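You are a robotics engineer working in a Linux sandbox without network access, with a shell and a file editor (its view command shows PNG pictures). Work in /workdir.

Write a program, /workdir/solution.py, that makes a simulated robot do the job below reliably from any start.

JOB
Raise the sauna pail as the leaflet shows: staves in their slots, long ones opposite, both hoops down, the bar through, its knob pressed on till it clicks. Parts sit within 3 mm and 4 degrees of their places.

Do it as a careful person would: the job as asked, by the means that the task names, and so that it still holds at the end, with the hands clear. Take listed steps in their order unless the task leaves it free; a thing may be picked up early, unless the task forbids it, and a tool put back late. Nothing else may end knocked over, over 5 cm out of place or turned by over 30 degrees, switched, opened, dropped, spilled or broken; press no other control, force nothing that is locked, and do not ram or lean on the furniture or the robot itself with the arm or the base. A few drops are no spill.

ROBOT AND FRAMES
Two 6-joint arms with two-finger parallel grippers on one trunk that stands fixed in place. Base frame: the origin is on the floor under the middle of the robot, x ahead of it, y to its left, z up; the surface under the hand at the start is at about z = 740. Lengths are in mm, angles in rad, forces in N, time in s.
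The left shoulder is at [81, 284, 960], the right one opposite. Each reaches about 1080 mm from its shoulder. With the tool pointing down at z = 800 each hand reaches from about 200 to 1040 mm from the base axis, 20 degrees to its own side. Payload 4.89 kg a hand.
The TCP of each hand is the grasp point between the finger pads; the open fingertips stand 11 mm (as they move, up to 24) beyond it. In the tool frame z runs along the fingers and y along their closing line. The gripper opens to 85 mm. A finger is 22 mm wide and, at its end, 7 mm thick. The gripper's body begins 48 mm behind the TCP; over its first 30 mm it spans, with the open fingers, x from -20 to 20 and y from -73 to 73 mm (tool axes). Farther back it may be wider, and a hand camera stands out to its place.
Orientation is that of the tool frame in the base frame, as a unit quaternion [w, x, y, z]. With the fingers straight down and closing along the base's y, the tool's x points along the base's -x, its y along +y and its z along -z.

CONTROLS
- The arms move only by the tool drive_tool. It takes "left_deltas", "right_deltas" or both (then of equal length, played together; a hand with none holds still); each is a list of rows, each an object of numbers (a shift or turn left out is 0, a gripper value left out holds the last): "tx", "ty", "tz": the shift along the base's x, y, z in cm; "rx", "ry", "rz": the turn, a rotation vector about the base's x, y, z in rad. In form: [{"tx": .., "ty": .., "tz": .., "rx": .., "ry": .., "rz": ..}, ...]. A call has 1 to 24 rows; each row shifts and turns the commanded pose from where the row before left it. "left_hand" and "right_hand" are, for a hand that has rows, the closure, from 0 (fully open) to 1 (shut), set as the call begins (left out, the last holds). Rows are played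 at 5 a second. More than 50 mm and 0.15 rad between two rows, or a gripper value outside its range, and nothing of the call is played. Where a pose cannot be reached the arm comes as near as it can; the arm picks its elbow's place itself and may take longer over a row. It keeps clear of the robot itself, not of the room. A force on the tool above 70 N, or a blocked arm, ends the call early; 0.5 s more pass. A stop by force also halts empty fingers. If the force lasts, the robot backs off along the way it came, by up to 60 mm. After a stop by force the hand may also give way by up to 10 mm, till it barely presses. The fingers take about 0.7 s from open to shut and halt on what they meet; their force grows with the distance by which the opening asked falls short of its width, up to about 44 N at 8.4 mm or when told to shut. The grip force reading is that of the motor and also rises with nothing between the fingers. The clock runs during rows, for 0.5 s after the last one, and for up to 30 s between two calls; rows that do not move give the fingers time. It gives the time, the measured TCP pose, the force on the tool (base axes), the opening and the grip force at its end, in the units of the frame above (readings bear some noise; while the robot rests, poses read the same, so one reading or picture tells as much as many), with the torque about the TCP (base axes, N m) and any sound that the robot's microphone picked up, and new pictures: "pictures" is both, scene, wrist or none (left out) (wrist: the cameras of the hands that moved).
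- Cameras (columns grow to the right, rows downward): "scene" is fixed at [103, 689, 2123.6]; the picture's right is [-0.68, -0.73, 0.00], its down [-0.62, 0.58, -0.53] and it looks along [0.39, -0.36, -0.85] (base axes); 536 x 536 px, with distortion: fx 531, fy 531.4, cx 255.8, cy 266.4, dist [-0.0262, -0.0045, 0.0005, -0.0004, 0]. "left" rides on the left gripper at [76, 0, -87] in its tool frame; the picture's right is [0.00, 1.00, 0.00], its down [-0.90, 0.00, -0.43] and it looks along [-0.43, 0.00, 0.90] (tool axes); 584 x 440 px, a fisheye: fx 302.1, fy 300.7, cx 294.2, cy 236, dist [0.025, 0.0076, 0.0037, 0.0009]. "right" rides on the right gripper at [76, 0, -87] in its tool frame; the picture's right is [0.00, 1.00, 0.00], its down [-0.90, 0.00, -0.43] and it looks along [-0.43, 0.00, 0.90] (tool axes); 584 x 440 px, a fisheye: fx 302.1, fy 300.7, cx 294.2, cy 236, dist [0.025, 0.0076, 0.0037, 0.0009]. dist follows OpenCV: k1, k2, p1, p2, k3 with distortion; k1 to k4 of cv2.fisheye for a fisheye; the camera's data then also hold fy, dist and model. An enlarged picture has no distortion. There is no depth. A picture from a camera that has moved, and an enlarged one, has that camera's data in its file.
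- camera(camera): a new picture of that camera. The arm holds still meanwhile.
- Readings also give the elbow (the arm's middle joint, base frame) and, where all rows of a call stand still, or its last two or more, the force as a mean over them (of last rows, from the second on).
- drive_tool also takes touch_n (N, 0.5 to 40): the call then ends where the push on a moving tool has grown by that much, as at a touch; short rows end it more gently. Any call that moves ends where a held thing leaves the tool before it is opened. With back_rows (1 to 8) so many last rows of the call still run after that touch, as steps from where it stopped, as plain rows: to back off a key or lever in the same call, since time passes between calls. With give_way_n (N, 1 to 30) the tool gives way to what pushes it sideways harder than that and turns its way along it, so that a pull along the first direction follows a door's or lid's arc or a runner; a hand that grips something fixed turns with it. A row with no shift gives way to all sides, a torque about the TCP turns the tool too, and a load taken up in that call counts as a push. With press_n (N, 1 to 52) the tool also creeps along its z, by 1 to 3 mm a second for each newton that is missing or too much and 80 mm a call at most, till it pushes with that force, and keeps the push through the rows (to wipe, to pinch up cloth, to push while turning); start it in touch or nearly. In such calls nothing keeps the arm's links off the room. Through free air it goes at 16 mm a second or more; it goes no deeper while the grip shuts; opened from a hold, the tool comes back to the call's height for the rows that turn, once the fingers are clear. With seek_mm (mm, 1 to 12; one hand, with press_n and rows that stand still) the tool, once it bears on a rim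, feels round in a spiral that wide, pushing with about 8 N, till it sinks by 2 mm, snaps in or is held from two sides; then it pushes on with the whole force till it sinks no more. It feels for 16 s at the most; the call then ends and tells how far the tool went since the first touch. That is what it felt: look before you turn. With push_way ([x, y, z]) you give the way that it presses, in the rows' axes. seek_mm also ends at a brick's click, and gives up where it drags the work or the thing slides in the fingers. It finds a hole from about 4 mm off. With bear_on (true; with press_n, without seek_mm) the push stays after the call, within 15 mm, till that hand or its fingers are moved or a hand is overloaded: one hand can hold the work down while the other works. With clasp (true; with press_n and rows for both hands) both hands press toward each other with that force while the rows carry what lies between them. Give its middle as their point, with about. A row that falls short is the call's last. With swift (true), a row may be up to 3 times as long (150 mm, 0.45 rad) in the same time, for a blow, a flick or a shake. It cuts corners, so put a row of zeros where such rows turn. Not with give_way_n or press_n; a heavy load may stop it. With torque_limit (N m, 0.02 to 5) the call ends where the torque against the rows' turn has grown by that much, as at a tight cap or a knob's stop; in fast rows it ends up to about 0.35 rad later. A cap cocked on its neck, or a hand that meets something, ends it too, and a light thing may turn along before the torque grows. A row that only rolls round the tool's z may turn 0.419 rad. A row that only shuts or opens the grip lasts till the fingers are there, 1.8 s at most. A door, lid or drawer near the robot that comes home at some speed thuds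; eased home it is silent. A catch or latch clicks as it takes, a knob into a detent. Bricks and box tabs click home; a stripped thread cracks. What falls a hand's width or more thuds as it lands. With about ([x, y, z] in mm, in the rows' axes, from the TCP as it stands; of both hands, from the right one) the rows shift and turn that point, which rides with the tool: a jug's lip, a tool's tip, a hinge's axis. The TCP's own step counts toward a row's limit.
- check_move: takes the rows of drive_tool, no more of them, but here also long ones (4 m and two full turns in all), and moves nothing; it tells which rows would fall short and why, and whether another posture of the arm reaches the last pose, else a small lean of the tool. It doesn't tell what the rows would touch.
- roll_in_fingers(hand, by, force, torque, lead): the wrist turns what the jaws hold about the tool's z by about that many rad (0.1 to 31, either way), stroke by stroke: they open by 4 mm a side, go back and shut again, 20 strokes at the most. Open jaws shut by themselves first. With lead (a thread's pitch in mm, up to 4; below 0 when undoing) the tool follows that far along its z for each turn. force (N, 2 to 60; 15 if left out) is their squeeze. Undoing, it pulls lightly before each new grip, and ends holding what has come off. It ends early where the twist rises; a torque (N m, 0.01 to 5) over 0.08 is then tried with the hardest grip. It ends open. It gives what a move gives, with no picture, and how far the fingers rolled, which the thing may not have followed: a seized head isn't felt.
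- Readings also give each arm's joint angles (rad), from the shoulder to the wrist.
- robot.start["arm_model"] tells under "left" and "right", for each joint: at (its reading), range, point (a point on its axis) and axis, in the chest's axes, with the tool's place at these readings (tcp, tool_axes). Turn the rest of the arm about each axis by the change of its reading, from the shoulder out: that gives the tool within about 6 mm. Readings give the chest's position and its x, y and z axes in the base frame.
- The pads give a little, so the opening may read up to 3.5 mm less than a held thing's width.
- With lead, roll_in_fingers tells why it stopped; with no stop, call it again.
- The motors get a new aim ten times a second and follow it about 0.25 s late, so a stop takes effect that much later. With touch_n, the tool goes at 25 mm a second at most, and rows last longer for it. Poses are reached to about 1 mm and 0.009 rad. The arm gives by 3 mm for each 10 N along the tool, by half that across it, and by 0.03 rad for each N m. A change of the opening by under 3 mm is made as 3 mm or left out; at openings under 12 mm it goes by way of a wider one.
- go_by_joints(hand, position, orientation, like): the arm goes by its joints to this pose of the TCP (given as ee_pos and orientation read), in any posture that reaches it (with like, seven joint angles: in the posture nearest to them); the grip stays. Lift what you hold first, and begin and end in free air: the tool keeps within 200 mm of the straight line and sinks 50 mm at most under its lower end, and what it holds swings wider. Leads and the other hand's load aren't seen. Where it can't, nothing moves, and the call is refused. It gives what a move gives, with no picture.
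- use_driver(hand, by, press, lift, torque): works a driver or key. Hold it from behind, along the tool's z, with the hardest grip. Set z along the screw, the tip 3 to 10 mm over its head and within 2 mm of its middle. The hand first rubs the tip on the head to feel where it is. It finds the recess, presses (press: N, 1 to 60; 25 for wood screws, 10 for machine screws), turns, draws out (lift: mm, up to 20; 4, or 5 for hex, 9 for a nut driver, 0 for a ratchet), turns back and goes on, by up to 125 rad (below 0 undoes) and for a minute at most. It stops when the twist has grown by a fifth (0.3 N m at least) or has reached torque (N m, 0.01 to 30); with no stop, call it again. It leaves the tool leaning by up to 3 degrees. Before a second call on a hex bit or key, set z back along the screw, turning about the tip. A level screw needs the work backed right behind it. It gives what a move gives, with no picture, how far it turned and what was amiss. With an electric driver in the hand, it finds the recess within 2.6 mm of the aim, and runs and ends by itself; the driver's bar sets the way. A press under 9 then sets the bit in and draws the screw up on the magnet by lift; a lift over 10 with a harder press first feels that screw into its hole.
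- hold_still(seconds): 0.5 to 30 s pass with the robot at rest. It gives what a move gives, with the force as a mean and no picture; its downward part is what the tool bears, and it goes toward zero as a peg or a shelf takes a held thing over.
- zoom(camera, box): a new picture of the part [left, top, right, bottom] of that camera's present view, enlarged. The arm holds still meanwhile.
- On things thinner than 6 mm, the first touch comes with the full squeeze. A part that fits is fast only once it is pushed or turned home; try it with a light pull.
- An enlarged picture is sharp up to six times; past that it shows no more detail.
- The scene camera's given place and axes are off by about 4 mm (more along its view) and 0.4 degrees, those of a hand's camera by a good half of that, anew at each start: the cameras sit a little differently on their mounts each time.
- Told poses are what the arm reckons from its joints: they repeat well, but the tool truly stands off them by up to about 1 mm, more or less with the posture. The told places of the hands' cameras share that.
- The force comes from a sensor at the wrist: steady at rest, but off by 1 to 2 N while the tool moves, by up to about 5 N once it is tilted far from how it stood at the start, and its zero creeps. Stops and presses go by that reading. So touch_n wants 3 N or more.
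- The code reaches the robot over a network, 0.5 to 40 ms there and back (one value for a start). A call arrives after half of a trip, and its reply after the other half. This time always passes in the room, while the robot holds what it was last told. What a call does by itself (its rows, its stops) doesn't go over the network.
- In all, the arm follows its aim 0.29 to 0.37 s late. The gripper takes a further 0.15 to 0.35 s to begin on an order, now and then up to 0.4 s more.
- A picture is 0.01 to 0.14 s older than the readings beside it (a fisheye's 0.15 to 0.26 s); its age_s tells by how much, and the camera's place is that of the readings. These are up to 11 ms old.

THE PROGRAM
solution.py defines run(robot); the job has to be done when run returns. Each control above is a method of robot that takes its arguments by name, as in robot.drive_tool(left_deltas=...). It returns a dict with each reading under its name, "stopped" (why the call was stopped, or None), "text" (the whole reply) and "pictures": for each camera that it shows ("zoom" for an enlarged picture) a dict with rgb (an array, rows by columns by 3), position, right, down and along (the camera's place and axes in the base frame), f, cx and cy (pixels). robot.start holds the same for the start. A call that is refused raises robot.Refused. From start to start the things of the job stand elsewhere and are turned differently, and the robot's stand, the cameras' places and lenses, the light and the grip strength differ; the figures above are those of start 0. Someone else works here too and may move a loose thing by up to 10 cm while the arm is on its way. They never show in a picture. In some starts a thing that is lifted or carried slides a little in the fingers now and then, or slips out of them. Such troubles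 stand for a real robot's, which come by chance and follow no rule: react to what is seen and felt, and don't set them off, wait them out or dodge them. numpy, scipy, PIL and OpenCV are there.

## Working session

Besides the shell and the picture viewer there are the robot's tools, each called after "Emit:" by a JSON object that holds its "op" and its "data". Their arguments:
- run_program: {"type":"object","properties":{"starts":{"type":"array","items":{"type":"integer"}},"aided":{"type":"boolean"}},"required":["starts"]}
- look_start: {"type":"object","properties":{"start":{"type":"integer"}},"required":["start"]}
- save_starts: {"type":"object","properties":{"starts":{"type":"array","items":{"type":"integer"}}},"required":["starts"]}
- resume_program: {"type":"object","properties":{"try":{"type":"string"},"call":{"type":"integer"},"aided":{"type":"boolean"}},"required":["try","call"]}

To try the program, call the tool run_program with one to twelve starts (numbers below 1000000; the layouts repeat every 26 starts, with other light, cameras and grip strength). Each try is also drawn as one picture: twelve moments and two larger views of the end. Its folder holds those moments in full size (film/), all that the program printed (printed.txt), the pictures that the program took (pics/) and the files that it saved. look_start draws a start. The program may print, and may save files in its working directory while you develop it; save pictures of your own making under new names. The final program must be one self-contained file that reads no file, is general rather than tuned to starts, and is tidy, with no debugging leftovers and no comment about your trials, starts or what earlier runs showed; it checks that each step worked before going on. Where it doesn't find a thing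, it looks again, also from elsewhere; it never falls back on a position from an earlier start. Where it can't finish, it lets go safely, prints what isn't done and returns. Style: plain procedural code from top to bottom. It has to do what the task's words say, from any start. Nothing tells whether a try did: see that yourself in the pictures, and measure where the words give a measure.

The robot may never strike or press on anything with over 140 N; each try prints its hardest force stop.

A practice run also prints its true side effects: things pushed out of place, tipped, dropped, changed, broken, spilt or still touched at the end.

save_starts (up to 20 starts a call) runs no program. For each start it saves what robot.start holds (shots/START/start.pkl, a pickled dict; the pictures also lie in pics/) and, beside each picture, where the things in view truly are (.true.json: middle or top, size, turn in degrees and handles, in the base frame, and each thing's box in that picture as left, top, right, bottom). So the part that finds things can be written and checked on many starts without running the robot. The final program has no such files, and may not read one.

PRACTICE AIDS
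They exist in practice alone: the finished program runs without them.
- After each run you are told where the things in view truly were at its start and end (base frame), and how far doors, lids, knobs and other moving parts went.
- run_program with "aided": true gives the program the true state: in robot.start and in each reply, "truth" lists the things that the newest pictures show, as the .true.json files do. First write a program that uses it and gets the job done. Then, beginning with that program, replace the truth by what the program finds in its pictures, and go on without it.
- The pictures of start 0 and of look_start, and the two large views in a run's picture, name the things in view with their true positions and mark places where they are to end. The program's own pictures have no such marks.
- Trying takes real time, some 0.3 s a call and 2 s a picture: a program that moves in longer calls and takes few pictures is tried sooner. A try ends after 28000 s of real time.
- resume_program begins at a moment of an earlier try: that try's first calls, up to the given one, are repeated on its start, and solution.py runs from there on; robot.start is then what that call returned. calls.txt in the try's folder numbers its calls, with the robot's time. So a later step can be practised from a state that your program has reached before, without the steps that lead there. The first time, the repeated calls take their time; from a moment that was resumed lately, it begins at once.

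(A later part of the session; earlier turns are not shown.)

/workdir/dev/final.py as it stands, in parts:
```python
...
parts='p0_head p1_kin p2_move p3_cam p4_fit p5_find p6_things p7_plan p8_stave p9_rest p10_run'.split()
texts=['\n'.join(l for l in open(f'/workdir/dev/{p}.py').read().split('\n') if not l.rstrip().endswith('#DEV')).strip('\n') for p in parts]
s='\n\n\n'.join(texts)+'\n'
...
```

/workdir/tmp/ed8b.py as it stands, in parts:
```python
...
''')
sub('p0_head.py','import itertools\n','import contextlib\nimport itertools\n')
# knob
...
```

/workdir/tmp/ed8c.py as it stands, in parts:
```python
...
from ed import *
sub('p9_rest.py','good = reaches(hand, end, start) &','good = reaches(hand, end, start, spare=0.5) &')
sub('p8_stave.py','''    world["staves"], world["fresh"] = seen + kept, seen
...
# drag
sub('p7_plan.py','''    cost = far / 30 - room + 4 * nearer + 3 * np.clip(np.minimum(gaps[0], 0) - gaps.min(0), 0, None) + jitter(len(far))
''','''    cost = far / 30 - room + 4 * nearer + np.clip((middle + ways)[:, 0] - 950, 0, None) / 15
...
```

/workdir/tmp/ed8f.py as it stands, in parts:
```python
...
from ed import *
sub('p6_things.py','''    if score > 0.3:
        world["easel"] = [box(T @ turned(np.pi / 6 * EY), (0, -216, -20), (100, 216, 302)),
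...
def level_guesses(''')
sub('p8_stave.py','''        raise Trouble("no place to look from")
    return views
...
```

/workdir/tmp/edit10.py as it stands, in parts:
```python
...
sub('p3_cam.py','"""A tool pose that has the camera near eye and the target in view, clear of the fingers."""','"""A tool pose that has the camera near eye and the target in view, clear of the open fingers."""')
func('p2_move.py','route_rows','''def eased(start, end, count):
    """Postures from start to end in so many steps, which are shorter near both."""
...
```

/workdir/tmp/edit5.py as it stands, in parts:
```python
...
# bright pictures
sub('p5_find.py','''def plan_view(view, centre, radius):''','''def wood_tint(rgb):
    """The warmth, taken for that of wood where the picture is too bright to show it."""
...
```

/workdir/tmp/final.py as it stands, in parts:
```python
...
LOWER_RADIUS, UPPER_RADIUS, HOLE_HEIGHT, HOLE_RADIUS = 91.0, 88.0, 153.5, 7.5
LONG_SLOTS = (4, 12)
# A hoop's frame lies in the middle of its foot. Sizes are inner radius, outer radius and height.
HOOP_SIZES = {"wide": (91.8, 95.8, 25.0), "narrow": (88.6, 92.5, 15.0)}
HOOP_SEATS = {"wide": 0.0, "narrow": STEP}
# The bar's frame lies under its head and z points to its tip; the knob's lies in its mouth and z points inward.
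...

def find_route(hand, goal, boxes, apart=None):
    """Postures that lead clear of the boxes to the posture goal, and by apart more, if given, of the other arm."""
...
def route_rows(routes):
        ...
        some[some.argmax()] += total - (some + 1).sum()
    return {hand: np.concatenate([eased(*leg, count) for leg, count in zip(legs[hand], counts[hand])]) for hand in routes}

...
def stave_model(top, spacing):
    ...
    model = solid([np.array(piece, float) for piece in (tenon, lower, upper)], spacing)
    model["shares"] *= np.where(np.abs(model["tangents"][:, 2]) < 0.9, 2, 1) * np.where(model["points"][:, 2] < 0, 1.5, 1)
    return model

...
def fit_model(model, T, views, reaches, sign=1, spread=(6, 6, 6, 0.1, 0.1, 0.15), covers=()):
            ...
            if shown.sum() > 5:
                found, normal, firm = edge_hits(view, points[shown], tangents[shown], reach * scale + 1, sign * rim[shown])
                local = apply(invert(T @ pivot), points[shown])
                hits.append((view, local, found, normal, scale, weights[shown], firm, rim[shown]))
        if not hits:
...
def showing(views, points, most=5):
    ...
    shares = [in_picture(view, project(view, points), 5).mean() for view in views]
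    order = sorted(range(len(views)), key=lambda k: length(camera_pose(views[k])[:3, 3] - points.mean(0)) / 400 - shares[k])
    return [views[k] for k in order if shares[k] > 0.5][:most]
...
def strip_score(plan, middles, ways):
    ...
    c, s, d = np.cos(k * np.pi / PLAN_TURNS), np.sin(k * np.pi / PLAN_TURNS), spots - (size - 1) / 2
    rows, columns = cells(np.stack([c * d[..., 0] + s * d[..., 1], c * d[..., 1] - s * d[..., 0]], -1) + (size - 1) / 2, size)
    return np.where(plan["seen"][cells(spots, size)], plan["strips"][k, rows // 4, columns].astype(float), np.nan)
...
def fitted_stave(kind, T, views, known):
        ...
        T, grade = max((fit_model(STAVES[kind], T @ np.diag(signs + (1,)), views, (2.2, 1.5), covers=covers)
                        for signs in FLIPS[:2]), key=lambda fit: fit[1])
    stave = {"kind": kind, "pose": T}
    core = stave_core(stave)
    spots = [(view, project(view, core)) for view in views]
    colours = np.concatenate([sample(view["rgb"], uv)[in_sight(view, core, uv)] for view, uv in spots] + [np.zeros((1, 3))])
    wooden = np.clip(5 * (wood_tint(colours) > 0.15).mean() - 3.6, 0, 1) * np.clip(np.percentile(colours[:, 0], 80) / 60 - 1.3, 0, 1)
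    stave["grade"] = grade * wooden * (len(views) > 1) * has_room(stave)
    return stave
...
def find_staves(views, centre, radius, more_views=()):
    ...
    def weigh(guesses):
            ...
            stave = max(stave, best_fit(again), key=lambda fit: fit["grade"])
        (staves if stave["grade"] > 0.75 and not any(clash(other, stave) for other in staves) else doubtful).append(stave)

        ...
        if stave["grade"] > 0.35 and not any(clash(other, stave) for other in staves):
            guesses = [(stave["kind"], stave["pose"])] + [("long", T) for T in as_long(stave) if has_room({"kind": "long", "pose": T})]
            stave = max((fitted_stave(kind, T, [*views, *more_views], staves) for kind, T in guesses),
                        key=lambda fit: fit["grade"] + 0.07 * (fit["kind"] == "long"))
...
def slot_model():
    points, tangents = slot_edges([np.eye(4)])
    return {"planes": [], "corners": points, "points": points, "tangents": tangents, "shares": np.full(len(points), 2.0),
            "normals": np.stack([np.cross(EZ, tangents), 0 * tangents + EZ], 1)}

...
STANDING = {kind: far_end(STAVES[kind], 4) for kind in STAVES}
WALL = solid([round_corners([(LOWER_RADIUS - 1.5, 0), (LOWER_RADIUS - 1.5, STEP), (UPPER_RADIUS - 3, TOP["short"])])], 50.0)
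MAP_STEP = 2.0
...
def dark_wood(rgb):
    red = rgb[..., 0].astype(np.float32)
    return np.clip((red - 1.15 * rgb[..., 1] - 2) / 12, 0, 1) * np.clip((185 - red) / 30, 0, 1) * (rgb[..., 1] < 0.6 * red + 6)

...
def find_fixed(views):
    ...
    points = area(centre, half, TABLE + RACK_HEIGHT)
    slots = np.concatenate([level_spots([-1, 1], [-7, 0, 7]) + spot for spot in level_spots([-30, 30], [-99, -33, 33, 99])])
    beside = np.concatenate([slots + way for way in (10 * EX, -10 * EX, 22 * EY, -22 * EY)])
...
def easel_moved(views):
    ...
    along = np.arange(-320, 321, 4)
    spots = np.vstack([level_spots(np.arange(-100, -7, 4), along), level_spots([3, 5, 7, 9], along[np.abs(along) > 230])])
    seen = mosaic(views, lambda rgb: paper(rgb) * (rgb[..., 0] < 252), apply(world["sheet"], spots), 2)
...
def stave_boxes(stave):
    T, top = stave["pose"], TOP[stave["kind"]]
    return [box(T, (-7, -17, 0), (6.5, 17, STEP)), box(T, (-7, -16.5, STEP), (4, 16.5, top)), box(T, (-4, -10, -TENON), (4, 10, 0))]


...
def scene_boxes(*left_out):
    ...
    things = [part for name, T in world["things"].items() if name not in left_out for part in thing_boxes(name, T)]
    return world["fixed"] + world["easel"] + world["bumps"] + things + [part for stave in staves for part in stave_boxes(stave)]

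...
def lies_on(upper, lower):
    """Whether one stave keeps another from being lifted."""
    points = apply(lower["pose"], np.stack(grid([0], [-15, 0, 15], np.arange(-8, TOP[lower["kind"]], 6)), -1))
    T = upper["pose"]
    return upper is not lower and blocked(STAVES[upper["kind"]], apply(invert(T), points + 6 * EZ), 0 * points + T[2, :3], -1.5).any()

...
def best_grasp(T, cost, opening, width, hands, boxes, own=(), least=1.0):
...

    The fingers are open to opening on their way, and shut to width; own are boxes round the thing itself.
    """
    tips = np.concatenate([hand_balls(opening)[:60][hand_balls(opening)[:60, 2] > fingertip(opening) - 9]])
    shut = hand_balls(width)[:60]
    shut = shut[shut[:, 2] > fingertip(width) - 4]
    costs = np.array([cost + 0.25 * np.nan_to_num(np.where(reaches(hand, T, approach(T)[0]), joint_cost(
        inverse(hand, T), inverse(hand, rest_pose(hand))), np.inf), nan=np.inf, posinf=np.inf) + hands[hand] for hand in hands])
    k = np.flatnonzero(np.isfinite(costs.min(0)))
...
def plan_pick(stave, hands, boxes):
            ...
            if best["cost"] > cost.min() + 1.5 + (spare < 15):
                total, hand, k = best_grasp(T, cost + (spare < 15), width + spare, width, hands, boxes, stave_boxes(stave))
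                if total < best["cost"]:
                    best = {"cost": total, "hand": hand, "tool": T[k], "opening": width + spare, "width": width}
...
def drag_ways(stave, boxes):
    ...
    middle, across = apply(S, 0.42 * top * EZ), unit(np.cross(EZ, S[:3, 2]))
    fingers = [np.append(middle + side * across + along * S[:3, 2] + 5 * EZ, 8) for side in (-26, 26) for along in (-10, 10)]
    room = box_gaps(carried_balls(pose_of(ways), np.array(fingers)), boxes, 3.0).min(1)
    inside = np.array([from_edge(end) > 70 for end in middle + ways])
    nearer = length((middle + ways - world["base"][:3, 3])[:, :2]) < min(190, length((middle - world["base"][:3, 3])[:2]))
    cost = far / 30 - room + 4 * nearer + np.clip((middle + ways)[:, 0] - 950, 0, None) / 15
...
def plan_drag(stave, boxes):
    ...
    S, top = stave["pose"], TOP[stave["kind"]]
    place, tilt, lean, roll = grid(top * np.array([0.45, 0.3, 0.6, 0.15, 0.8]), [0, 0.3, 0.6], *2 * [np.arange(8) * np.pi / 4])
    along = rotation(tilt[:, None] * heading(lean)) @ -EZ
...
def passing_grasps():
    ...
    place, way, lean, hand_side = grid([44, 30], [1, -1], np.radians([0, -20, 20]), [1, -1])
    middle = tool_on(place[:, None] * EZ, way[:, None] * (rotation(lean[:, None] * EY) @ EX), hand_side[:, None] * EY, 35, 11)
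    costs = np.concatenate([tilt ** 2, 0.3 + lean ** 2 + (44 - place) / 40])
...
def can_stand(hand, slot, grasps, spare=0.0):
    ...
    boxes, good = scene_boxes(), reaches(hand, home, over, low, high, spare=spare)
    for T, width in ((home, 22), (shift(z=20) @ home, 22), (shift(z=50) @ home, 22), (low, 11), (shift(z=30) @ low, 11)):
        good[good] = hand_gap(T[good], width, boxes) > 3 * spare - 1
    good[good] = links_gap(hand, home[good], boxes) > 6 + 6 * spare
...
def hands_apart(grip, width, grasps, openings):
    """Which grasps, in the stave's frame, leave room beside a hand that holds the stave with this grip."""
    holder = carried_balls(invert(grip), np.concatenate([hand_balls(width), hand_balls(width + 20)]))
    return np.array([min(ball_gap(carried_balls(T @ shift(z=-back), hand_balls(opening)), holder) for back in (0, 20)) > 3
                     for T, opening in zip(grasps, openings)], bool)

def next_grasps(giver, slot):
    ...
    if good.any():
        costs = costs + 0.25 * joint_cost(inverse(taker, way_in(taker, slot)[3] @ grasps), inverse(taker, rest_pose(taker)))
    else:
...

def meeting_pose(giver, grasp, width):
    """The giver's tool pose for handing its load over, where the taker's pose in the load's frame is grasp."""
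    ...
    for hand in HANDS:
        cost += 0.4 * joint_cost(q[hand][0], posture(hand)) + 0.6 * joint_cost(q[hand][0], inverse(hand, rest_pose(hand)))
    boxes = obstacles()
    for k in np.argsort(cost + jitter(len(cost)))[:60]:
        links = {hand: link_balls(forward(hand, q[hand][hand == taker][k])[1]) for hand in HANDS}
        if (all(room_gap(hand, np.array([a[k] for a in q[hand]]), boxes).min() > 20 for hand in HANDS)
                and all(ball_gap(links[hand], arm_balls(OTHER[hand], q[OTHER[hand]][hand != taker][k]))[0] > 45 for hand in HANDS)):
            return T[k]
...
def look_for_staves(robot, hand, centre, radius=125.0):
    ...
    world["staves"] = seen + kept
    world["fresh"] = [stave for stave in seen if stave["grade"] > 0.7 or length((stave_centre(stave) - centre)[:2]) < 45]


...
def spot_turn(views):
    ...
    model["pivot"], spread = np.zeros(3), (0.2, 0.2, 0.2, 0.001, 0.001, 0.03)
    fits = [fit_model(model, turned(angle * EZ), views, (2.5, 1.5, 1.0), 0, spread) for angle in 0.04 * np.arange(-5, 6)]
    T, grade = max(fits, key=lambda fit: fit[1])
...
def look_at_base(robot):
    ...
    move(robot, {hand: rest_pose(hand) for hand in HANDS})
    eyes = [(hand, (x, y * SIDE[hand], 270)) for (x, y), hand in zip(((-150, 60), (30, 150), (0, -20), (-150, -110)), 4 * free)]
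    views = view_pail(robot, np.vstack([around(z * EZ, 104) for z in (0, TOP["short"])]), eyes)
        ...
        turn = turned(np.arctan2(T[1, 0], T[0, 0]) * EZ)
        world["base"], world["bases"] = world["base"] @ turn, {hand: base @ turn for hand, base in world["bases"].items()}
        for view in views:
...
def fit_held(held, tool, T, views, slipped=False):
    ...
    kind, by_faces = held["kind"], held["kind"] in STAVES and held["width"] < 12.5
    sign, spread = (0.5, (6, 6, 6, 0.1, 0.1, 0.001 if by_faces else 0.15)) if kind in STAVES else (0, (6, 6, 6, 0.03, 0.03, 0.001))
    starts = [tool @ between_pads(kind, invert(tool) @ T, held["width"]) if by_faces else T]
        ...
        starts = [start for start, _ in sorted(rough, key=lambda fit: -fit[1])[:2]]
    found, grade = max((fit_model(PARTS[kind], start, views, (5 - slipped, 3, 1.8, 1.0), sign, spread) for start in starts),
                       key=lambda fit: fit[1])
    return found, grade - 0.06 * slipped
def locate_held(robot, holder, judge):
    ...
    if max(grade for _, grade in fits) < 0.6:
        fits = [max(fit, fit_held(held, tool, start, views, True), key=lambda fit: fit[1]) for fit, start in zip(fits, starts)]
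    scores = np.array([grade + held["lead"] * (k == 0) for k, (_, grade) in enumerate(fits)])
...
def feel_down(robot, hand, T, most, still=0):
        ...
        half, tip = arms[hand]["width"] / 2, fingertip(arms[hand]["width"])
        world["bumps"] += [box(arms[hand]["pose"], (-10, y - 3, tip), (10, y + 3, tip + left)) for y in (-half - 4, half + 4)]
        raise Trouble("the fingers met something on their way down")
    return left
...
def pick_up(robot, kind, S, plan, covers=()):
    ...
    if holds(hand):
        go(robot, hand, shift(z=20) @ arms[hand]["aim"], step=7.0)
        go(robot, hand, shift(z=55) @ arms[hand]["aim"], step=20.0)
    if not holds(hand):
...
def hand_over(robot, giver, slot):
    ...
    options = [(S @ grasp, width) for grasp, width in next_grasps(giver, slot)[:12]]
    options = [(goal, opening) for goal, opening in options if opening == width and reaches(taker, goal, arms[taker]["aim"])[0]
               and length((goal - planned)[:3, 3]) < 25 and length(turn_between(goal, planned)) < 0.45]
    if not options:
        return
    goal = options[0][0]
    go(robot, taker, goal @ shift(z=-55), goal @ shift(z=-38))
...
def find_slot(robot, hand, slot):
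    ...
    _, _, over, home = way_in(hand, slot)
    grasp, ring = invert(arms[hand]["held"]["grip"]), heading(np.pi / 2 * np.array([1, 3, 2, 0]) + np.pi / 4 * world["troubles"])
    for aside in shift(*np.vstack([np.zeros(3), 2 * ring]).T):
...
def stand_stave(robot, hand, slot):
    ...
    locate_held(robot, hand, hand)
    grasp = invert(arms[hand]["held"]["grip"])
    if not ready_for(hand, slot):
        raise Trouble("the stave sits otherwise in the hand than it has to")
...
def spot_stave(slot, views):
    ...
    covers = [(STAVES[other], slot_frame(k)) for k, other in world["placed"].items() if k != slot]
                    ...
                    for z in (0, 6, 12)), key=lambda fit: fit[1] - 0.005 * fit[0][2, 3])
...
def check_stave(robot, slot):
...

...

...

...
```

```bash
cd /workdir; mkdir -p tmp/dev_bak8; cp dev/p*.py tmp/dev_bak8/; cat > tmp/edit11.py <<'EOF'
import sys; sys.path.insert(0,'/workdir/dev')
from ed import sub, func
f='p2_move.py'
sub(f,'''    return {hand: np.concatenate([eased(*leg, count) for leg, count in zip(legs[hand], counts[hand])]) for hand in routes}''',
'''    return {hand: np.concatenate([eased(*leg, count) for leg, count in zip(legs[hand], some)])
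            for hand, some in counts.items()}''')
f='p5_find.py'
sub(f,'''    model["shares"] *= np.where(np.abs(model["tangents"][:, 2]) < 0.9, 2, 1) * np.where(model["points"][:, 2] < 0, 1.5, 1)''',
'''    model["shares"] *= np.where(np.abs(model["tangents"][:, 2]) < 0.9, 2, 1)
    model["shares"] *= np.where(model["points"][:, 2] < 0, 1.5, 1)''')
sub(f,'''                found, normal, firm = edge_hits(view, points[shown], tangents[shown], reach * scale + 1, sign * rim[shown])
                local = apply(invert(T @ pivot), points[shown])
                hits.append((view, local, found, normal, scale, weights[shown], firm, rim[shown]))''',
'''                points, tangents, weights, rim = points[shown], tangents[shown], weights[shown], rim[shown]
                found, normal, firm = edge_hits(view, points, tangents, reach * scale + 1, sign * rim)
                hits.append((view, apply(invert(T @ pivot), points), found, normal, scale, weights, firm, rim))''')
sub(f,'''    order = sorted(range(len(views)), key=lambda k: length(camera_pose(views[k])[:3, 3] - points.mean(0)) / 400 - shares[k])''',
'''    distances = [length(camera_pose(view)[:3, 3] - points.mean(0)) for view in views]
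    order = sorted(range(len(views)), key=lambda k: distances[k] / 400 - shares[k])''')
sub(f,'''    rows, columns = cells(np.stack([c * d[..., 0] + s * d[..., 1], c * d[..., 1] - s * d[..., 0]], -1) + (size - 1) / 2, size)''',
'''    d = np.stack([c * d[..., 0] + s * d[..., 1], c * d[..., 1] - s * d[..., 0]], -1)
    rows, columns = cells(d + (size - 1) / 2, size)''')
sub(f,'''    colours = np.concatenate([sample(view["rgb"], uv)[in_sight(view, core, uv)] for view, uv in spots] + [np.zeros((1, 3))])
    wooden = np.clip(5 * (wood_tint(colours) > 0.15).mean() - 3.6, 0, 1) * np.clip(np.percentile(colours[:, 0], 80) / 60 - 1.3, 0, 1)
    stave["grade"] = grade * wooden * (len(views) > 1) * has_room(stave)''',
'''    colours = [sample(view["rgb"], uv)[in_sight(view, core, uv)] for view, uv in spots]
    colours = np.concatenate(colours + [np.zeros((1, 3))])
    wooden = np.clip(5 * (wood_tint(colours) > 0.15).mean() - 3.6, 0, 1)
    light = np.clip(np.percentile(colours[:, 0], 80) / 60 - 1.3, 0, 1)
    stave["grade"] = grade * wooden * light * (len(views) > 1) * has_room(stave)''')
sub(f,'''        (staves if stave["grade"] > 0.75 and not any(clash(other, stave) for other in staves) else doubtful).append(stave)''',
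'''        sure = stave["grade"] > 0.75 and not any(clash(other, stave) for other in staves)
        (staves if sure else doubtful).append(stave)''')
sub(f,'''            guesses = [(stave["kind"], stave["pose"])] + [("long", T) for T in as_long(stave) if has_room({"kind": "long", "pose": T})]''',
'''            guesses = [(stave["kind"], stave["pose"])]
            guesses += [("long", T) for T in as_long(stave) if has_room({"kind": "long", "pose": T})]''')
f='p6_things.py'
sub(f,'''    return {"planes": [], "corners": points, "points": points, "tangents": tangents, "shares": np.full(len(points), 2.0),
            "normals": np.stack([np.cross(EZ, tangents), 0 * tangents + EZ], 1)}''',
'''    return {"planes": [], "corners": points, "points": points, "tangents": tangents,
            "shares": np.full(len(points), 2.0), "normals": np.stack([np.cross(EZ, tangents), 0 * tangents + EZ], 1)}''')
sub(f,'''WALL = solid([round_corners([(LOWER_RADIUS - 1.5, 0), (LOWER_RADIUS - 1.5, STEP), (UPPER_RADIUS - 3, TOP["short"])])], 50.0)''',
'''WALL_PROFILE = [(LOWER_RADIUS - 1.5, 0), (LOWER_RADIUS - 1.5, STEP), (UPPER_RADIUS - 3, TOP["short"])]
WALL = solid([round_corners(WALL_PROFILE)], 50.0)''')
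sub(f,'''    red = rgb[..., 0].astype(np.float32)
    return np.clip((red - 1.15 * rgb[..., 1] - 2) / 12, 0, 1) * np.clip((185 - red) / 30, 0, 1) * (rgb[..., 1] < 0.6 * red + 6)''',
'''    red, green = rgb[..., 0].astype(np.float32), rgb[..., 1]
    return np.clip((red - 1.15 * green - 2) / 12, 0, 1) * np.clip((185 - red) / 30, 0, 1) * (green < 0.6 * red + 6)''')
sub(f,'''    slots = np.concatenate([level_spots([-1, 1], [-7, 0, 7]) + spot for spot in level_spots([-30, 30], [-99, -33, 33, 99])])''',
'''    middles = level_spots([-30, 30], [-99, -33, 33, 99])
    slots = np.concatenate([level_spots([-1, 1], [-7, 0, 7]) + middle for middle in middles])''')
sub(f,'''    spots = np.vstack([level_spots(np.arange(-100, -7, 4), along), level_spots([3, 5, 7, 9], along[np.abs(along) > 230])])''',
'''    beside = along[np.abs(along) > 230]
    spots = np.vstack([level_spots(np.arange(-100, -7, 4), along), level_spots([3, 5, 7, 9], beside)])''')
f='p7_plan.py'
sub(f,'''box(T, (-7, -16.5, STEP), (4, 16.5, top)), box(T, (-4, -10, -TENON), (4, 10, 0))]''',
'''box(T, (-7, -16.5, STEP), (4, 16.5, top)),
            box(T, (-4, -10, -TENON), (4, 10, 0))]''')
sub(f,'''    return world["fixed"] + world["easel"] + world["bumps"] + things + [part for stave in staves for part in stave_boxes(stave)]''',
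'''    things += [part for stave in staves for part in stave_boxes(stave)]
    return world["fixed"] + world["easel"] + world["bumps"] + things''')
sub(f,'''    points = apply(lower["pose"], np.stack(grid([0], [-15, 0, 15], np.arange(-8, TOP[lower["kind"]], 6)), -1))
    T = upper["pose"]
    return upper is not lower and blocked(STAVES[upper["kind"]], apply(invert(T), points + 6 * EZ), 0 * points + T[2, :3], -1.5).any()''',
'''    points = apply(lower["pose"], np.stack(grid([0], [-15, 0, 15], np.arange(-8, TOP[lower["kind"]], 6)), -1))
    starts, ups = apply(invert(upper["pose"]), points + 6 * EZ), np.tile(upper["pose"][2, :3], (len(points), 1))
    return upper is not lower and blocked(STAVES[upper["kind"]], starts, ups, -1.5).any()''')
sub(f,'''    costs = np.array([cost + 0.25 * np.nan_to_num(np.where(reaches(hand, T, approach(T)[0]), joint_cost(
        inverse(hand, T), inverse(hand, rest_pose(hand))), np.inf), nan=np.inf, posinf=np.inf) + hands[hand] for hand in hands])''',
'''    costs = np.array([np.where(reaches(hand, T, approach(T)[0]), cost + 0.25 * strain(hand, T) + extra, np.inf)
                      for hand, extra in hands.items()])''')
sub(f,'''    tips = np.concatenate([hand_balls(opening)[:60][hand_balls(opening)[:60, 2] > fingertip(opening) - 9]])
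    shut = hand_balls(width)[:60]
    shut = shut[shut[:, 2] > fingertip(width) - 4]''',
'''    tips, shut = hand_balls(opening)[:60], hand_balls(width)[:60]
    tips, shut = tips[tips[:, 2] > fingertip(opening) - 9], shut[shut[:, 2] > fingertip(width) - 4]''')
sub(f,'''    The fingers are open to opening on their way, and shut to width; own are boxes round the thing itself.''',
'''    The fingers are open to opening on their way, and shut to width; own are boxes round the thing itself.
    For each hand that may do it, hands holds an extra cost.''')
sub(f,'''                total, hand, k = best_grasp(T, cost + (spare < 15), width + spare, width, hands, boxes, stave_boxes(stave))''',
'''                total, hand, k = best_grasp(T, cost + (spare < 15), width + spare, width, hands,
                                            boxes, stave_boxes(stave))''')
sub(f,'''+ 5 * EZ, 8) for side in (-26, 26) for along in (-10, 10)]''','''+ 5 * EZ, 8)
               for side in (-26, 26) for along in (-10, 10)]''')
sub(f,'''    nearer = length((middle + ways - world["base"][:3, 3])[:, :2]) < min(190, length((middle - world["base"][:3, 3])[:2]))''',
'''    from_base = (middle - world["base"][:3, 3])[:2]
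    nearer = length(from_base + ways[:, :2]) < min(190, length(from_base))''')
sub(f,'''    place, tilt, lean, roll = grid(top * np.array([0.45, 0.3, 0.6, 0.15, 0.8]), [0, 0.3, 0.6], *2 * [np.arange(8) * np.pi / 4])''',
'''    angles = np.arange(8) * np.pi / 4
    place, tilt, lean, roll = grid(top * np.array([0.45, 0.3, 0.6, 0.15, 0.8]), [0, 0.3, 0.6], angles, angles)''')
sub(f,'''    middle = tool_on(place[:, None] * EZ, way[:, None] * (rotation(lean[:, None] * EY) @ EX), hand_side[:, None] * EY, 35, 11)''',
'''    along = way[:, None] * (rotation(lean[:, None] * EY) @ EX)
    middle = tool_on(place[:, None] * EZ, along, hand_side[:, None] * EY, 35, 11)''')
sub(f,'''    for T, width in ((home, 22), (shift(z=20) @ home, 22), (shift(z=50) @ home, 22), (low, 11), (shift(z=30) @ low, 11)):
        good[good] = hand_gap(T[good], width, boxes) > 3 * spare - 1''',
'''    for T, up, width in ((home, 0, 22), (home, 20, 22), (home, 50, 22), (low, 0, 11), (low, 30, 11)):
        good[good] = hand_gap(shift(z=up) @ T[good], width, boxes) > 3 * spare - 1''')
sub(f,'''    holder = carried_balls(invert(grip), np.concatenate([hand_balls(width), hand_balls(width + 20)]))
    return np.array([min(ball_gap(carried_balls(T @ shift(z=-back), hand_balls(opening)), holder) for back in (0, 20)) > 3
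                     for T, opening in zip(grasps, openings)], bool)''',
'''    holding = carried_balls(invert(grip), np.concatenate([hand_balls(width), hand_balls(width + 20)]))
    gaps = [min(ball_gap(carried_balls(T @ shift(z=-back), hand_balls(opening)), holding) for back in (0, 20))
            for T, opening in zip(grasps, openings)]
    return np.array(gaps) > 3''')
sub(f,'''0.25 * joint_cost(inverse(taker, way_in(taker, slot)[3] @ grasps), inverse(taker, rest_pose(taker)))''','''0.25 * strain(taker, way_in(taker, slot)[3] @ grasps)''')
sub(f,'''def meeting_pose(giver, grasp, width):''','''def meeting_pose(giver, grasp):''')
sub('p8_stave.py','meeting_pose(giver, grasp, width)','meeting_pose(giver, grasp)')
sub(f,'''0.6 * joint_cost(q[hand][0], inverse(hand, rest_pose(hand)))''','''0.6 * strain(hand, poses[hand][0][good])''')
sub(f,'''        links = {hand: link_balls(forward(hand, q[hand][hand == taker][k])[1]) for hand in HANDS}
        if (all(room_gap(hand, np.array([a[k] for a in q[hand]]), boxes).min() > 20 for hand in HANDS)
                and all(ball_gap(links[hand], arm_balls(OTHER[hand], q[OTHER[hand]][hand != taker][k]))[0] > 45 for hand in HANDS)):''',
'''        met = {giver: q[giver][0][k], taker: q[taker][1][k]}
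        links = {hand: link_balls(forward(hand, met[hand])[1]) for hand in HANDS}
        if (all(room_gap(hand, np.array([a[k] for a in q[hand]]), boxes).min() > 20 for hand in HANDS)
                and all(ball_gap(links[OTHER[hand]], arm_balls(hand, met[hand]))[0] > 45 for hand in HANDS)):''')
sub('p2_move.py','''def find_route(''','''def strain(hand, T):
    """The cost of the postures at tool poses T, as seen from the rest pose."""
    return joint_cost(inverse(hand, T), inverse(hand, rest_pose(hand)))


def find_route(''')
f='p8_stave.py'
sub(f,'''[stave for stave in seen if stave["grade"] > 0.7 or length(''','''[stave for stave in seen
                      if stave["grade"] > 0.7 or length(''')
sub(f,'''    fits = [fit_model(model, turned(angle * EZ), views, (2.5, 1.5, 1.0), 0, spread) for angle in 0.04 * np.arange(-5, 6)]''',
'''    fits = [fit_model(model, turned(0.04 * k * EZ), views, (2.5, 1.5, 1.0), 0, spread) for k in range(-5, 6)]''')
sub(f,'''    eyes = [(hand, (x, y * SIDE[hand], 270)) for (x, y), hand in zip(((-150, 60), (30, 150), (0, -20), (-150, -110)), 4 * free)]''',
'''    places = (-150, 60), (30, 150), (0, -20), (-150, -110)
    eyes = [(hand, (x, y * SIDE[hand], 270)) for (x, y), hand in zip(places, itertools.cycle(free))]''')
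sub(f,'''        world["base"], world["bases"] = world["base"] @ turn, {hand: base @ turn for hand, base in world["bases"].items()}''',
'''        world.update(base=world["base"] @ turn, bases={hand: base @ turn for hand, base in world["bases"].items()})''')
sub(f,'''    sign, spread = (0.5, (6, 6, 6, 0.1, 0.1, 0.001 if by_faces else 0.15)) if kind in STAVES else (0, (6, 6, 6, 0.03, 0.03, 0.001))''',
'''    sign, spread = 0, (6, 6, 6, 0.03, 0.03, 0.001)
    if kind in STAVES:
        sign, spread = 0.5, (6, 6, 6, 0.1, 0.1, 0.001 if by_faces else 0.15)''')
sub(f,'''    found, grade = max((fit_model(PARTS[kind], start, views, (5 - slipped, 3, 1.8, 1.0), sign, spread) for start in starts),
                       key=lambda fit: fit[1])''',
'''    fits = [fit_model(PARTS[kind], start, views, (5 - slipped, 3, 1.8, 1.0), sign, spread) for start in starts]
    found, grade = max(fits, key=lambda fit: fit[1])''')
sub(f,'''key=lambda fit: fit[1]) for fit, start in zip(fits, starts)]''','''key=lambda fit: fit[1])
                for fit, start in zip(fits, starts)]''')
sub(f,'''(10, y + 3, tip + left)) for y in (-half - 4, half + 4)]''','''(10, y + 3, tip + left))
                           for y in (-half - 4, half + 4)]''')
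sub(f,'''    options = [(goal, opening) for goal, opening in options if opening == width and reaches(taker, goal, arms[taker]["aim"])[0]
               and length''','''    options = [goal for goal, opening in options if opening == width and reaches(taker, goal, arms[taker]["aim"])[0]
               and length''')
sub(f,'''    goal = options[0][0]''','''    goal = options[0]''')
sub(f,'''    grasp, ring = invert(arms[hand]["held"]["grip"]), heading(np.pi / 2 * np.array([1, 3, 2, 0]) + np.pi / 4 * world["troubles"])''',
'''    grasp = invert(arms[hand]["held"]["grip"])
    ring = heading(np.pi / 2 * np.array([1, 3, 2, 0]) + np.pi / 4 * world["troubles"])''')
sub(f,'''    T, grade = max((fit_model(STANDING[kind], home @ shift(z=z), views, (3, 1.8, 1.0), 0.5, (1, 1, 2, 0.02, 0.02, 0.02), covers)
                    for z in (0, 6, 12)), key=lambda fit: fit[1] - 0.005 * fit[0][2, 3])''',
'''    spread = (1, 1, 2, 0.02, 0.02, 0.02)
    fits = [fit_model(STANDING[kind], home @ shift(z=z), views, (3, 1.8, 1.0), 0.5, spread, covers) for z in (0, 6, 12)]
    T, grade = max(fits, key=lambda fit: fit[1] - 0.005 * fit[0][2, 3])''')
sub(f,'''                pick_up(robot, kind, S, plan_pick({"kind": kind, "pose": S}, {hand: 0 for hand in HANDS}, scene_boxes()))''',
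'''                plan = plan_pick({"kind": kind, "pose": S}, {hand: 0 for hand in HANDS}, scene_boxes())
                pick_up(robot, kind, S, plan)''')
sub(f,'''    return [stave for stave in staves if hinders(stave, slot)] or [stave for stave in staves if stave["kind"] == kind] or suspects''',
'''    in_the_way = [stave for stave in staves if hinders(stave, slot)]
    return in_the_way or [stave for stave in staves if stave["kind"] == kind] or suspects''')
sub(f,'''        if (apart == 0 or apart < 35 and not count_near(stave, world["parked"])) and not any(lies_on(other, stave) for other in staves):
            plan = plan_pick(stave, hands, scene_boxes(stave))
            options.append((plan["cost"] + own_cost(stave) + (8 + apart / 5) * (apart > 0) + 3 * count_near(stave, world["failed"]), stave, plan))''',
'''        matters = apart == 0 or apart < 35 and not count_near(stave, world["parked"])
        if matters and not any(lies_on(other, stave) for other in staves):
            plan = plan_pick(stave, hands, scene_boxes(stave))
            extra = (8 + apart / 5) * (apart > 0) + 3 * count_near(stave, world["failed"])
            options.append((plan["cost"] + own_cost(stave) + extra, stave, plan))''')
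sub(f,'''            options.append((max(0, plan["cost"]) + own_cost(stave) + 14 + 6 * count_near(stave, world["dragged"]), stave, plan))''',
'''            extra = 14 + 6 * count_near(stave, world["dragged"])
            options.append((max(0, plan["cost"]) + own_cost(stave) + extra, stave, plan))''')
func(f,'next_slot','''def next_slot():
    """The slot to fill next, in the leaflet's order, and its kind of stave."""
    def rank(slot):
        return slot % 8 == 0, sum(hinders(stave, slot) for stave in world["staves"])

    for kind, fronts in SLOT_ORDER:
        slots = [next((slot for slot in front if slot not in world["placed"]), None) for front in fronts]
        slots = [slot for slot in slots if slot is not None]
        if slots:
            return min(slots, key=rank), kind
''')
sub('p0_head.py','''LONG_SLOTS = (4, 12)
''','''LONG_SLOTS = (4, 12)
# The long staves come first; then each side is filled from both of them towards its middle.
SLOT_ORDER = ("long", ([4], [12])), ("short", ([3, 2, 1, 0], [13, 14, 15, 0])), ("short", ([5, 6, 7, 8], [11, 10, 9, 8]))
'''.replace('''SLOT_ORDER = ("long", ([4], [12])), ("short", ([3, 2, 1, 0], [13, 14, 15, 0])), ("short", ([5, 6, 7, 8], [11, 10, 9, 8]))''',
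'''SLOT_ORDER = [("long", ([4], [12])),
              ("short", ([3, 2, 1, 0], [13, 14, 15, 0])),
              ("short", ([5, 6, 7, 8], [11, 10, 9, 8]))]'''))
sub(f,'''    world.update({"mount": {}, "bases": {}, "layer": 130.0, "surveys": 0, "troubles": 0, "heard": "", "base in doubt": False,
                  "fixed": [], "bumps": [], "staves": [], "failed": [], "dragged": [], "doubts": [], "parked": [], "placed": {},
                  "things": {}, "fitted": [], "at pail": None, "pressed at": 0.0, "from above": False, "presses": 0})
    for hand in HANDS:
        arms[hand] = {"lens": make_view(robot.start["pictures"][hand], hand), "held": None, "load": np.zeros((0, 4)), "engaged": False,
                      "root": np.array(robot.start["arm_model"][hand]["point"][0]) + robot.start["chest position"]}
''','''    """Finds the base, learns how the cameras sit and surveys the bench."""
    world.update({"mount": {}, "bases": {}, "layer": 130.0, "surveys": 0, "troubles": 0, "heard": "",
                  "fixed": [], "bumps": [], "staves": [], "failed": [], "dragged": [], "doubts": [], "parked": [],
                  "placed": {}, "things": {}, "fitted": [], "base in doubt": False,
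                  "at pail": None, "pressed at": 0.0, "from above": False, "presses": 0})
    for hand in HANDS:
        arms[hand] = {"lens": make_view(robot.start["pictures"][hand], hand),
                      "root": np.array(robot.start["arm_model"][hand]["point"][0]) + robot.start["chest position"]}
        forget_load(hand)
''')
sub(f,'''        world["fixed"] += [box(rest, (-17, -68, 0), (17, 68, 9))] + [box(rest, (-17, y - 9, 0), (17, y + 9, 24)) for y in (-58, 58)]''',
'''        forks = [box(rest, (-17, y - 9, 0), (17, y + 9, 24)) for y in (-58, 58)]
        world["fixed"] += [box(rest, (-17, -68, 0), (17, 68, 9))] + forks''')
f='p9_rest.py'
sub(f,'''        watching = watching_pose(other, apply(way[0], middle_of(name)), EY if name == "knob" else EX, [S @ grasp for S in way])''',
'''        facing = EY if name == "knob" else EX
        watching = watching_pose(other, apply(way[0], middle_of(name)), facing, [S @ grasp for S in way])''')
sub(f,'''0.3 * joint_cost(inverse(hand, end), inverse(hand, rest_pose(hand)))''','''0.3 * strain(hand, end)''')
sub(f,'''0.5 * joint_cost(inverse(hand, way[2]), inverse(hand, rest_pose(hand)))''','''0.5 * strain(hand, way[2])''')
sub(f,'''    return view_pail(robot, points, [(hand, (x, y * SIDE[hand], 150)) for x, y in ((-220, 130), (60, 250)) for hand in HANDS])''',
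'''    eyes = [(hand, (x, y * SIDE[hand], 150)) for x, y in ((-220, 130), (60, 250)) for hand in HANDS]
    return view_pail(robot, points, eyes)''')
sub(f,'''    return view_pail(robot, points, [(hand, (-30, 90 * SIDE[hand], 240)), ("left", (-220, 70, 70)), (hand, (-220, -70, 70))])''',
'''    eyes = [(hand, (-30, 90 * SIDE[hand], 240)), ("left", (-220, 70, 70)), (hand, (-220, -70, 70))]
    return view_pail(robot, points, eyes)''')
sub(f,'''    fits = [fit_model(MODELS["bar"], T, views, (6, 3, 1.8, 1.0), -0.7, (6, 6, 6, 0.05, 0.05, 0.001), EARS) for T in guesses]''',
'''    spread = (6, 6, 6, 0.05, 0.05, 0.001)
    fits = [fit_model(MODELS["bar"], T, views, (6, 3, 1.8, 1.0), -0.7, spread, EARS) for T in guesses]''')
sub(f,'''    guess = invert(base) @ held_pose("left")
    fits = [fit_model(TIP, guess @ turned(sag * guess[0, :3]), views, (4, 2.5, 1.5, 1.0), -0.7, (1.5, 1.5, 2, 0.03, 0.03, 0.001), EARS)''',
'''    guess, spread = invert(base) @ held_pose("left"), (1.5, 1.5, 2, 0.03, 0.03, 0.001)
    fits = [fit_model(TIP, guess @ turned(sag * guess[0, :3]), views, (4, 2.5, 1.5, 1.0), -0.7, spread, EARS)''')
sub(f,'''@ arms[hand]["aim"] for t in np.linspace(0.2, 1, 5)] for hand in HANDS}''','''@ arms[hand]["aim"]
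                   for t in np.linspace(0.2, 1, 5)] for hand in HANDS}''')
sub(f,'''@ arms[hand]["aim"] for y, z in ((8, 0), (20, 0), (20, 30), (20, 60))] for hand in HANDS}''','''@ arms[hand]["aim"]
                       for y, z in ((8, 0), (20, 0), (20, 30), (20, 60))] for hand in HANDS}''')
sub(f,'''    left = reach_down(robot, hand, trimmed @ way[3], 18.0)
    trace("   pressed", hand, np.degrees([angle[k], tilt[k]]), "stroke", stroke[k], "left", left, arms[hand]["force"])  #DEV''',
'''    reach_down(robot, hand, trimmed @ way[3], 18.0)
    trace("   pressed", hand, np.degrees([angle[k], tilt[k]]), "stroke", stroke[k], arms[hand]["force"])  #DEV''')
sub(f,'''    left = reach_down(robot, "left", pose_of(way * held_pose("left")[:3, 2]) @ arms["left"]["aim"], 4.0)
    trace("      push", round(way, 1), "left", left, arms["left"]["force"])  #DEV''',
'''    reach_down(robot, "left", pose_of(way * held_pose("left")[:3, 2]) @ arms["left"]["aim"], 4.0)
    trace("      push", round(way, 1), arms["left"]["force"])  #DEV''')
EOF
python3 tmp/edit11.py; python3 dev/final.py tmp/final.py; awk 'length>120' tmp/final.py; grep -n "0.6 \* strain" -B8 -A3 dev/p7_plan.py
```

```text
2918 lines; 0 long
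['at pail', 'bar', 'base', 'base in doubt', 'bases', 'bench', 'bumps', 'doubts', 'dragged', 'easel', 'failed', 'fitted', 'fixed', 'fresh', 'from above', 'heard', 'layer', 'mount', 'parked', 'placed', 'pressed at', 'presses', 'racks', 'searches', 'sheet', 'staves', 'stocks', 'surveys', 'taken at', 'things', 'troubles']
241-    places = base + np.stack(grid([-70, 10], [-230, 230], [150, 210]), -1)
242-    T = pose_of(places[:, None], R).reshape(-1, 4, 4)
243-    poses = {giver: [T, T @ shift(z=-70)], taker: [T @ to_taker @ shift(z=-60), T @ to_taker]}
244-    good = reaches(giver, *poses[giver]) & reaches(taker, *poses[taker])
245-    q = {hand: [inverse(hand, pose[good]) for pose in poses[hand]] for hand in HANDS}
246-    T = T[good]
247-    cost = (T[:, 2, 3] - base[2]) / 100 - (T[:, 0, 3] - base[0]) / 120
248-    for hand in HANDS:
249:        cost += 0.4 * joint_cost(q[hand][0], posture(hand)) + 0.6 * strain(hand, poses[hand][0][good])
250-    boxes = obstacles()
251-    for k in np.argsort(cost + jitter(len(cost)))[:60]:
252-        met = {giver: q[giver][0][k], taker: q[taker][1][k]}
```

```bash
cd /workdir; cat dev/env.py dev/load.py | head -70; ls runs/025_start65 | head -30
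```

```text
for f in ('p0_head','p1_kin','p2_move','p3_cam','p4_fit','load'): exec(open(f'/workdir/dev/{f}.py').read())
import os,time
for f in ('p5_find','p6_things','p7_plan','p8_stave','p9_rest'):
    if os.path.exists(f'/workdir/dev/{f}.py'): exec(open(f'/workdir/dev/{f}.py').read())
VERB=[True]
def trace(*a):
    if VERB[0]: print(*a)
world['mount']={}
for h in HANDS: arms[h]={'root':np.array([60,420*SIDE[h],960.]),'load':np.zeros((0,4)),'width':85.}
import glob, pickle, json, sys
sys.path.insert(0,'/workdir/dev')
from mont import mont
np.set_printoptions(precision=2, suppress=True, linewidth=220)
def load_view(f):
    v=pickle.load(open(f,'rb')); v['rgb']=cv2.imdecode(v['rgb'],1); 
    if 'hidden' in v:
        a=dict(arms); arms.update({h:dict(arms[h],**v['arms'][h]) for h in HANDS}); v['arms at']=arm_depths(v); arms.update(a)
    else: v['arms at']=cv2.imdecode(v['arms at'],0)
    v['hidden']=(v['arms at']<255).astype(np.uint8); return v
def load_views(d,idx=None):
    fs=sorted(glob.glob(d+'/views_*.pkl'))
    return [load_view(f) for f in (fs if idx is None else [d+'/views_%03d.pkl'%i for i in idx])]
def truth(s):
    T={}
    for c in ('scene','left','right'):
        for t in json.load(open(f'/workdir/shots/{s%26}/pics/000_{c}.true.json'))['things']: T[tuple(t['centre'])]=t
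    return list(T.values())
def shown(v,mask=True):
    im=v['rgb'][:,:,::-1].copy()
    if mask: cv2.drawContours(im,cv2.findContours(v['hidden'],cv2.RETR_LIST,cv2.CHAIN_APPROX_SIMPLE)[0],-1,(255,0,255),1)
    return im
SV=[0,1,2,4,7,9,14,15,19,23]
def load_run(s,calib=True):
    d=f'/workdir/runs/010_start{s}'; w,tags=pickle.load(open(d+'/world.pkl','rb')); V=load_views(d)
    world.clear(); world.update(w); world['mount']={}
    if calib and os.path.exists(d+'/calib.pkl'): world.update(pickle.load(open(d+'/calib.pkl','rb')))
    return V,tags
def ortho(V,low,high,z,step,T=None,best=False):
    P=level_grid(low,high,z,step)
    if T is not None: P=apply(T,P.reshape(-1,3)).reshape(P.shape)
    acc=np.zeros(P.shape,np.float32); W=np.zeros(P.shape[:2],np.float32)
    for v in V:
        uv=project(v,P); c=camera_pose(v); ok=in_picture(v,uv)&(sample(v['hidden'],uv)==0)&((P-c[:3,3])@c[:3,2]>30)
        w=ok*(unit(c[:3,3]-P)[...,2]**(200 if best else 4)+1e-30)
        acc+=w[...,None]*sample(v['rgb'],uv); W+=w
    return (acc/(W[...,None]+1e-37))[::-1,::-1,::-1].astype(np.uint8).copy()
def ticks(im,low,high,step,every=20):
    for x in range(int(np.ceil(low[0]/every))*every,int(high[0]),every):
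        r=im.shape[0]-1-int(round((x-low[0])/step)); cv2.putText(im,str(x),(0,r+4),0,.35,(255,255,255))
        for y in range(int(np.ceil(low[1]/every))*every,int(high[1]),every):
            c=im.shape[1]-1-int(round((y-low[1])/step)); cv2.circle(im,(c,r),1,(255,255,0),-1); cv2.putText(im,str(y),(c-10,10),0,.35,(255,255,255))
    return im
def draw(im,v,model,T,col,cre=0):
    p,t,w,rim=visible_edges(model,T,camera_pose(v)[:3,3],cre)
    for a,b in zip(project(v,p-2*t),project(v,p+2*t)): cv2.line(im,tuple(np.clip(a*16,-1e5,1e5).astype(int)),tuple(np.clip(b*16,-1e5,1e5).astype(int)),col,1,cv2.LINE_AA,4)
def tiles(V,tags):
    G={}
    for v,g in zip(V,tags):
        if g[0]=='survey': G.setdefault(g[1:3],(g[3],[]))[1].append(v)
    return list(G.values())
def crop(v,c,items,r=80,size=380,cre=1):
    u=project(v,c); k=size/(2*r*scale_of(v,c)); w=dict(v)
    w['focal']=v['focal']*k; w['centre']=(v['centre']-u)*k+size/2
    im=cv2.warpAffine(v['rgb'][:,:,::-1],np.array([[k,0,size/2-k*u[0]],[0,k,size/2-k*u[1]]]),(size,size),flags=cv2.INTER_CUBIC)
    for m,T,col in items: draw(im,w,m,T,col,cre)
    return im
def load_state(d,n=None):
    fs=sorted(glob.glob(d+'/state_*.pkl')); f=fs[-1] if n is None else d+'/state_%04d.pkl'%n
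    w,a,nv=pickle.load(open(f,'rb')); world.clear(); world.update(w); arms.update(a); return nv
calls.txt
film
film.png
log.txt
pics
printed.txt
solution.py
state_0062.pkl
state_0099.pkl
state_0157.pkl
state_0196.pkl
state_0234.pkl
state_0274.pkl
state_0322.pkl
state_0397.pkl
state_0434.pkl
state_0474.pkl
state_0511.pkl
state_0549.pkl
state_0615.pkl
state_0651.pkl
state_0696.pkl
state_0733.pkl
state_0770.pkl
state_0806.pkl
state_0839.pkl
state_0905.pkl
state_0912.pkl
state_0930.pkl
state_0954.pkl
```

```bash
cd /workdir; cat > tmp/treg.py <<'EOF'
import sys
src=open('/workdir/dev/env.py').read()
OLD=sys.argv[1]=='old'
if OLD: src=src.replace("open(f'/workdir/dev/{f}.py')","open((f'/workdir/tmp/dev_bak8/{f}.py' if f!='load' else '/workdir/dev/load.py'))")
exec(src); VERB[0]=False
for d,n in (('025_start65',62),('025_start65',234),('025_start65',615),('025_start66',None)):
    fs=sorted(glob.glob(f'/workdir/runs/{d}/state_*.pkl')); n=n or int(fs[3][-8:-4])
    load_state('/workdir/runs/'+d,n); world.update(troubles=0,searches=0,stocks=0,bumps=[],fresh=[])
    slot,kind=next_slot(); st,pl=choose_stave(slot,kind); print(slot,kind,stave_centre(st),round(pl['cost'],4),pl['hand'],pl['tool'][:3,3])
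    dr=plan_drag(st,scene_boxes(st)); print(' drag',dr['cost'],dr.get('way'))
    h=pl['hand']; hold(h,st['kind'],between_pads(st['kind'],invert(pl['tool'])@st['pose'],pl['width']),pl['width'])
    g,w=next_grasps(h,slot)[0]; T=meeting_pose(h,g,w) if OLD else meeting_pose(h,g); print(' meet',T[:3,3],T[:3,2],g[:3,3],[bool(lies_on(a,b)) for a in world['staves'] for b in world['staves']].count(True)); forget_load(h)
load_state('/workdir/runs/025_start65',62)
V=load_views('/workdir/runs/025_start65',[13,15,17]); c=world['base'][:3,3]+[-90,160,-10]
print([(s['kind'],stave_centre(s).round(2).tolist(),round(float(s['grade']),4)) for s in find_staves(V,c,215)])
for name in MODELS: print(name, plan_thing(name,world['things'][name],15)['cost'])
EOF
python3 tmp/treg.py old > tmp/o1.txt & python3 tmp/treg.py new > tmp/o2.txt; wait; cat tmp/o2.txt; diff tmp/o1.txt tmp/o2.txt && echo same
```

```text
12 long [848.06 275.23 768.33] 0.7834 left [860.64 282.43 787.06]
 drag -1.5362036927673262 [ 0. 30.  0.]
 meet [770.15 279.65 913.89] [-0.04 -0.79 -0.62] [ -1.5   0.  174. ] 1
13 short [901.12 179.61 746.89] 0.8075 left [901.82 180.07 764.88]
 drag -1.3982515235965245 [30.  0.  0.]
 meet [770.15 279.65 913.89] [-0.16 -0.78 -0.61] [ -1.5    5.81 104.53] 0
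10 short [ 720.75 -414.27  746.91] 0.4655 right [ 720.2  -414.83  764.91]
 drag -1.6918886102122115 [30.  0.  0.]
 meet [ 770.15 -180.35  913.89] [ 0.07  0.72 -0.69] [ -1.5   -0.81 104.53] 0
13 short [638.53 446.91 758.68] 0.554 left [641.28 447.41 776.57]
 drag -1.742871674457811 [30.  0.  0.]
 meet [720.17 229.29 914.14] [-0.36 -0.41 -0.84] [ -1.5    1.69 105.  ] 1
[('short', [622.37, 224.86, 745.84], 0.8764), ('short', [732.03, 216.14, 745.97], 0.8241), ('short', [712.55, 285.79, 746.32], 0.8226), ('long', [847.61, 276.54, 773.51], 0.7271), ('short', [902.41, 179.46, 746.4], 0.7257), ('short', [899.51, 55.37, 755.77], 0.5176)]
bar 0.9772824402379395
knob 1.5610344883321052
wide 0.77870104593127
narrow 0.9072067065135506
same
```

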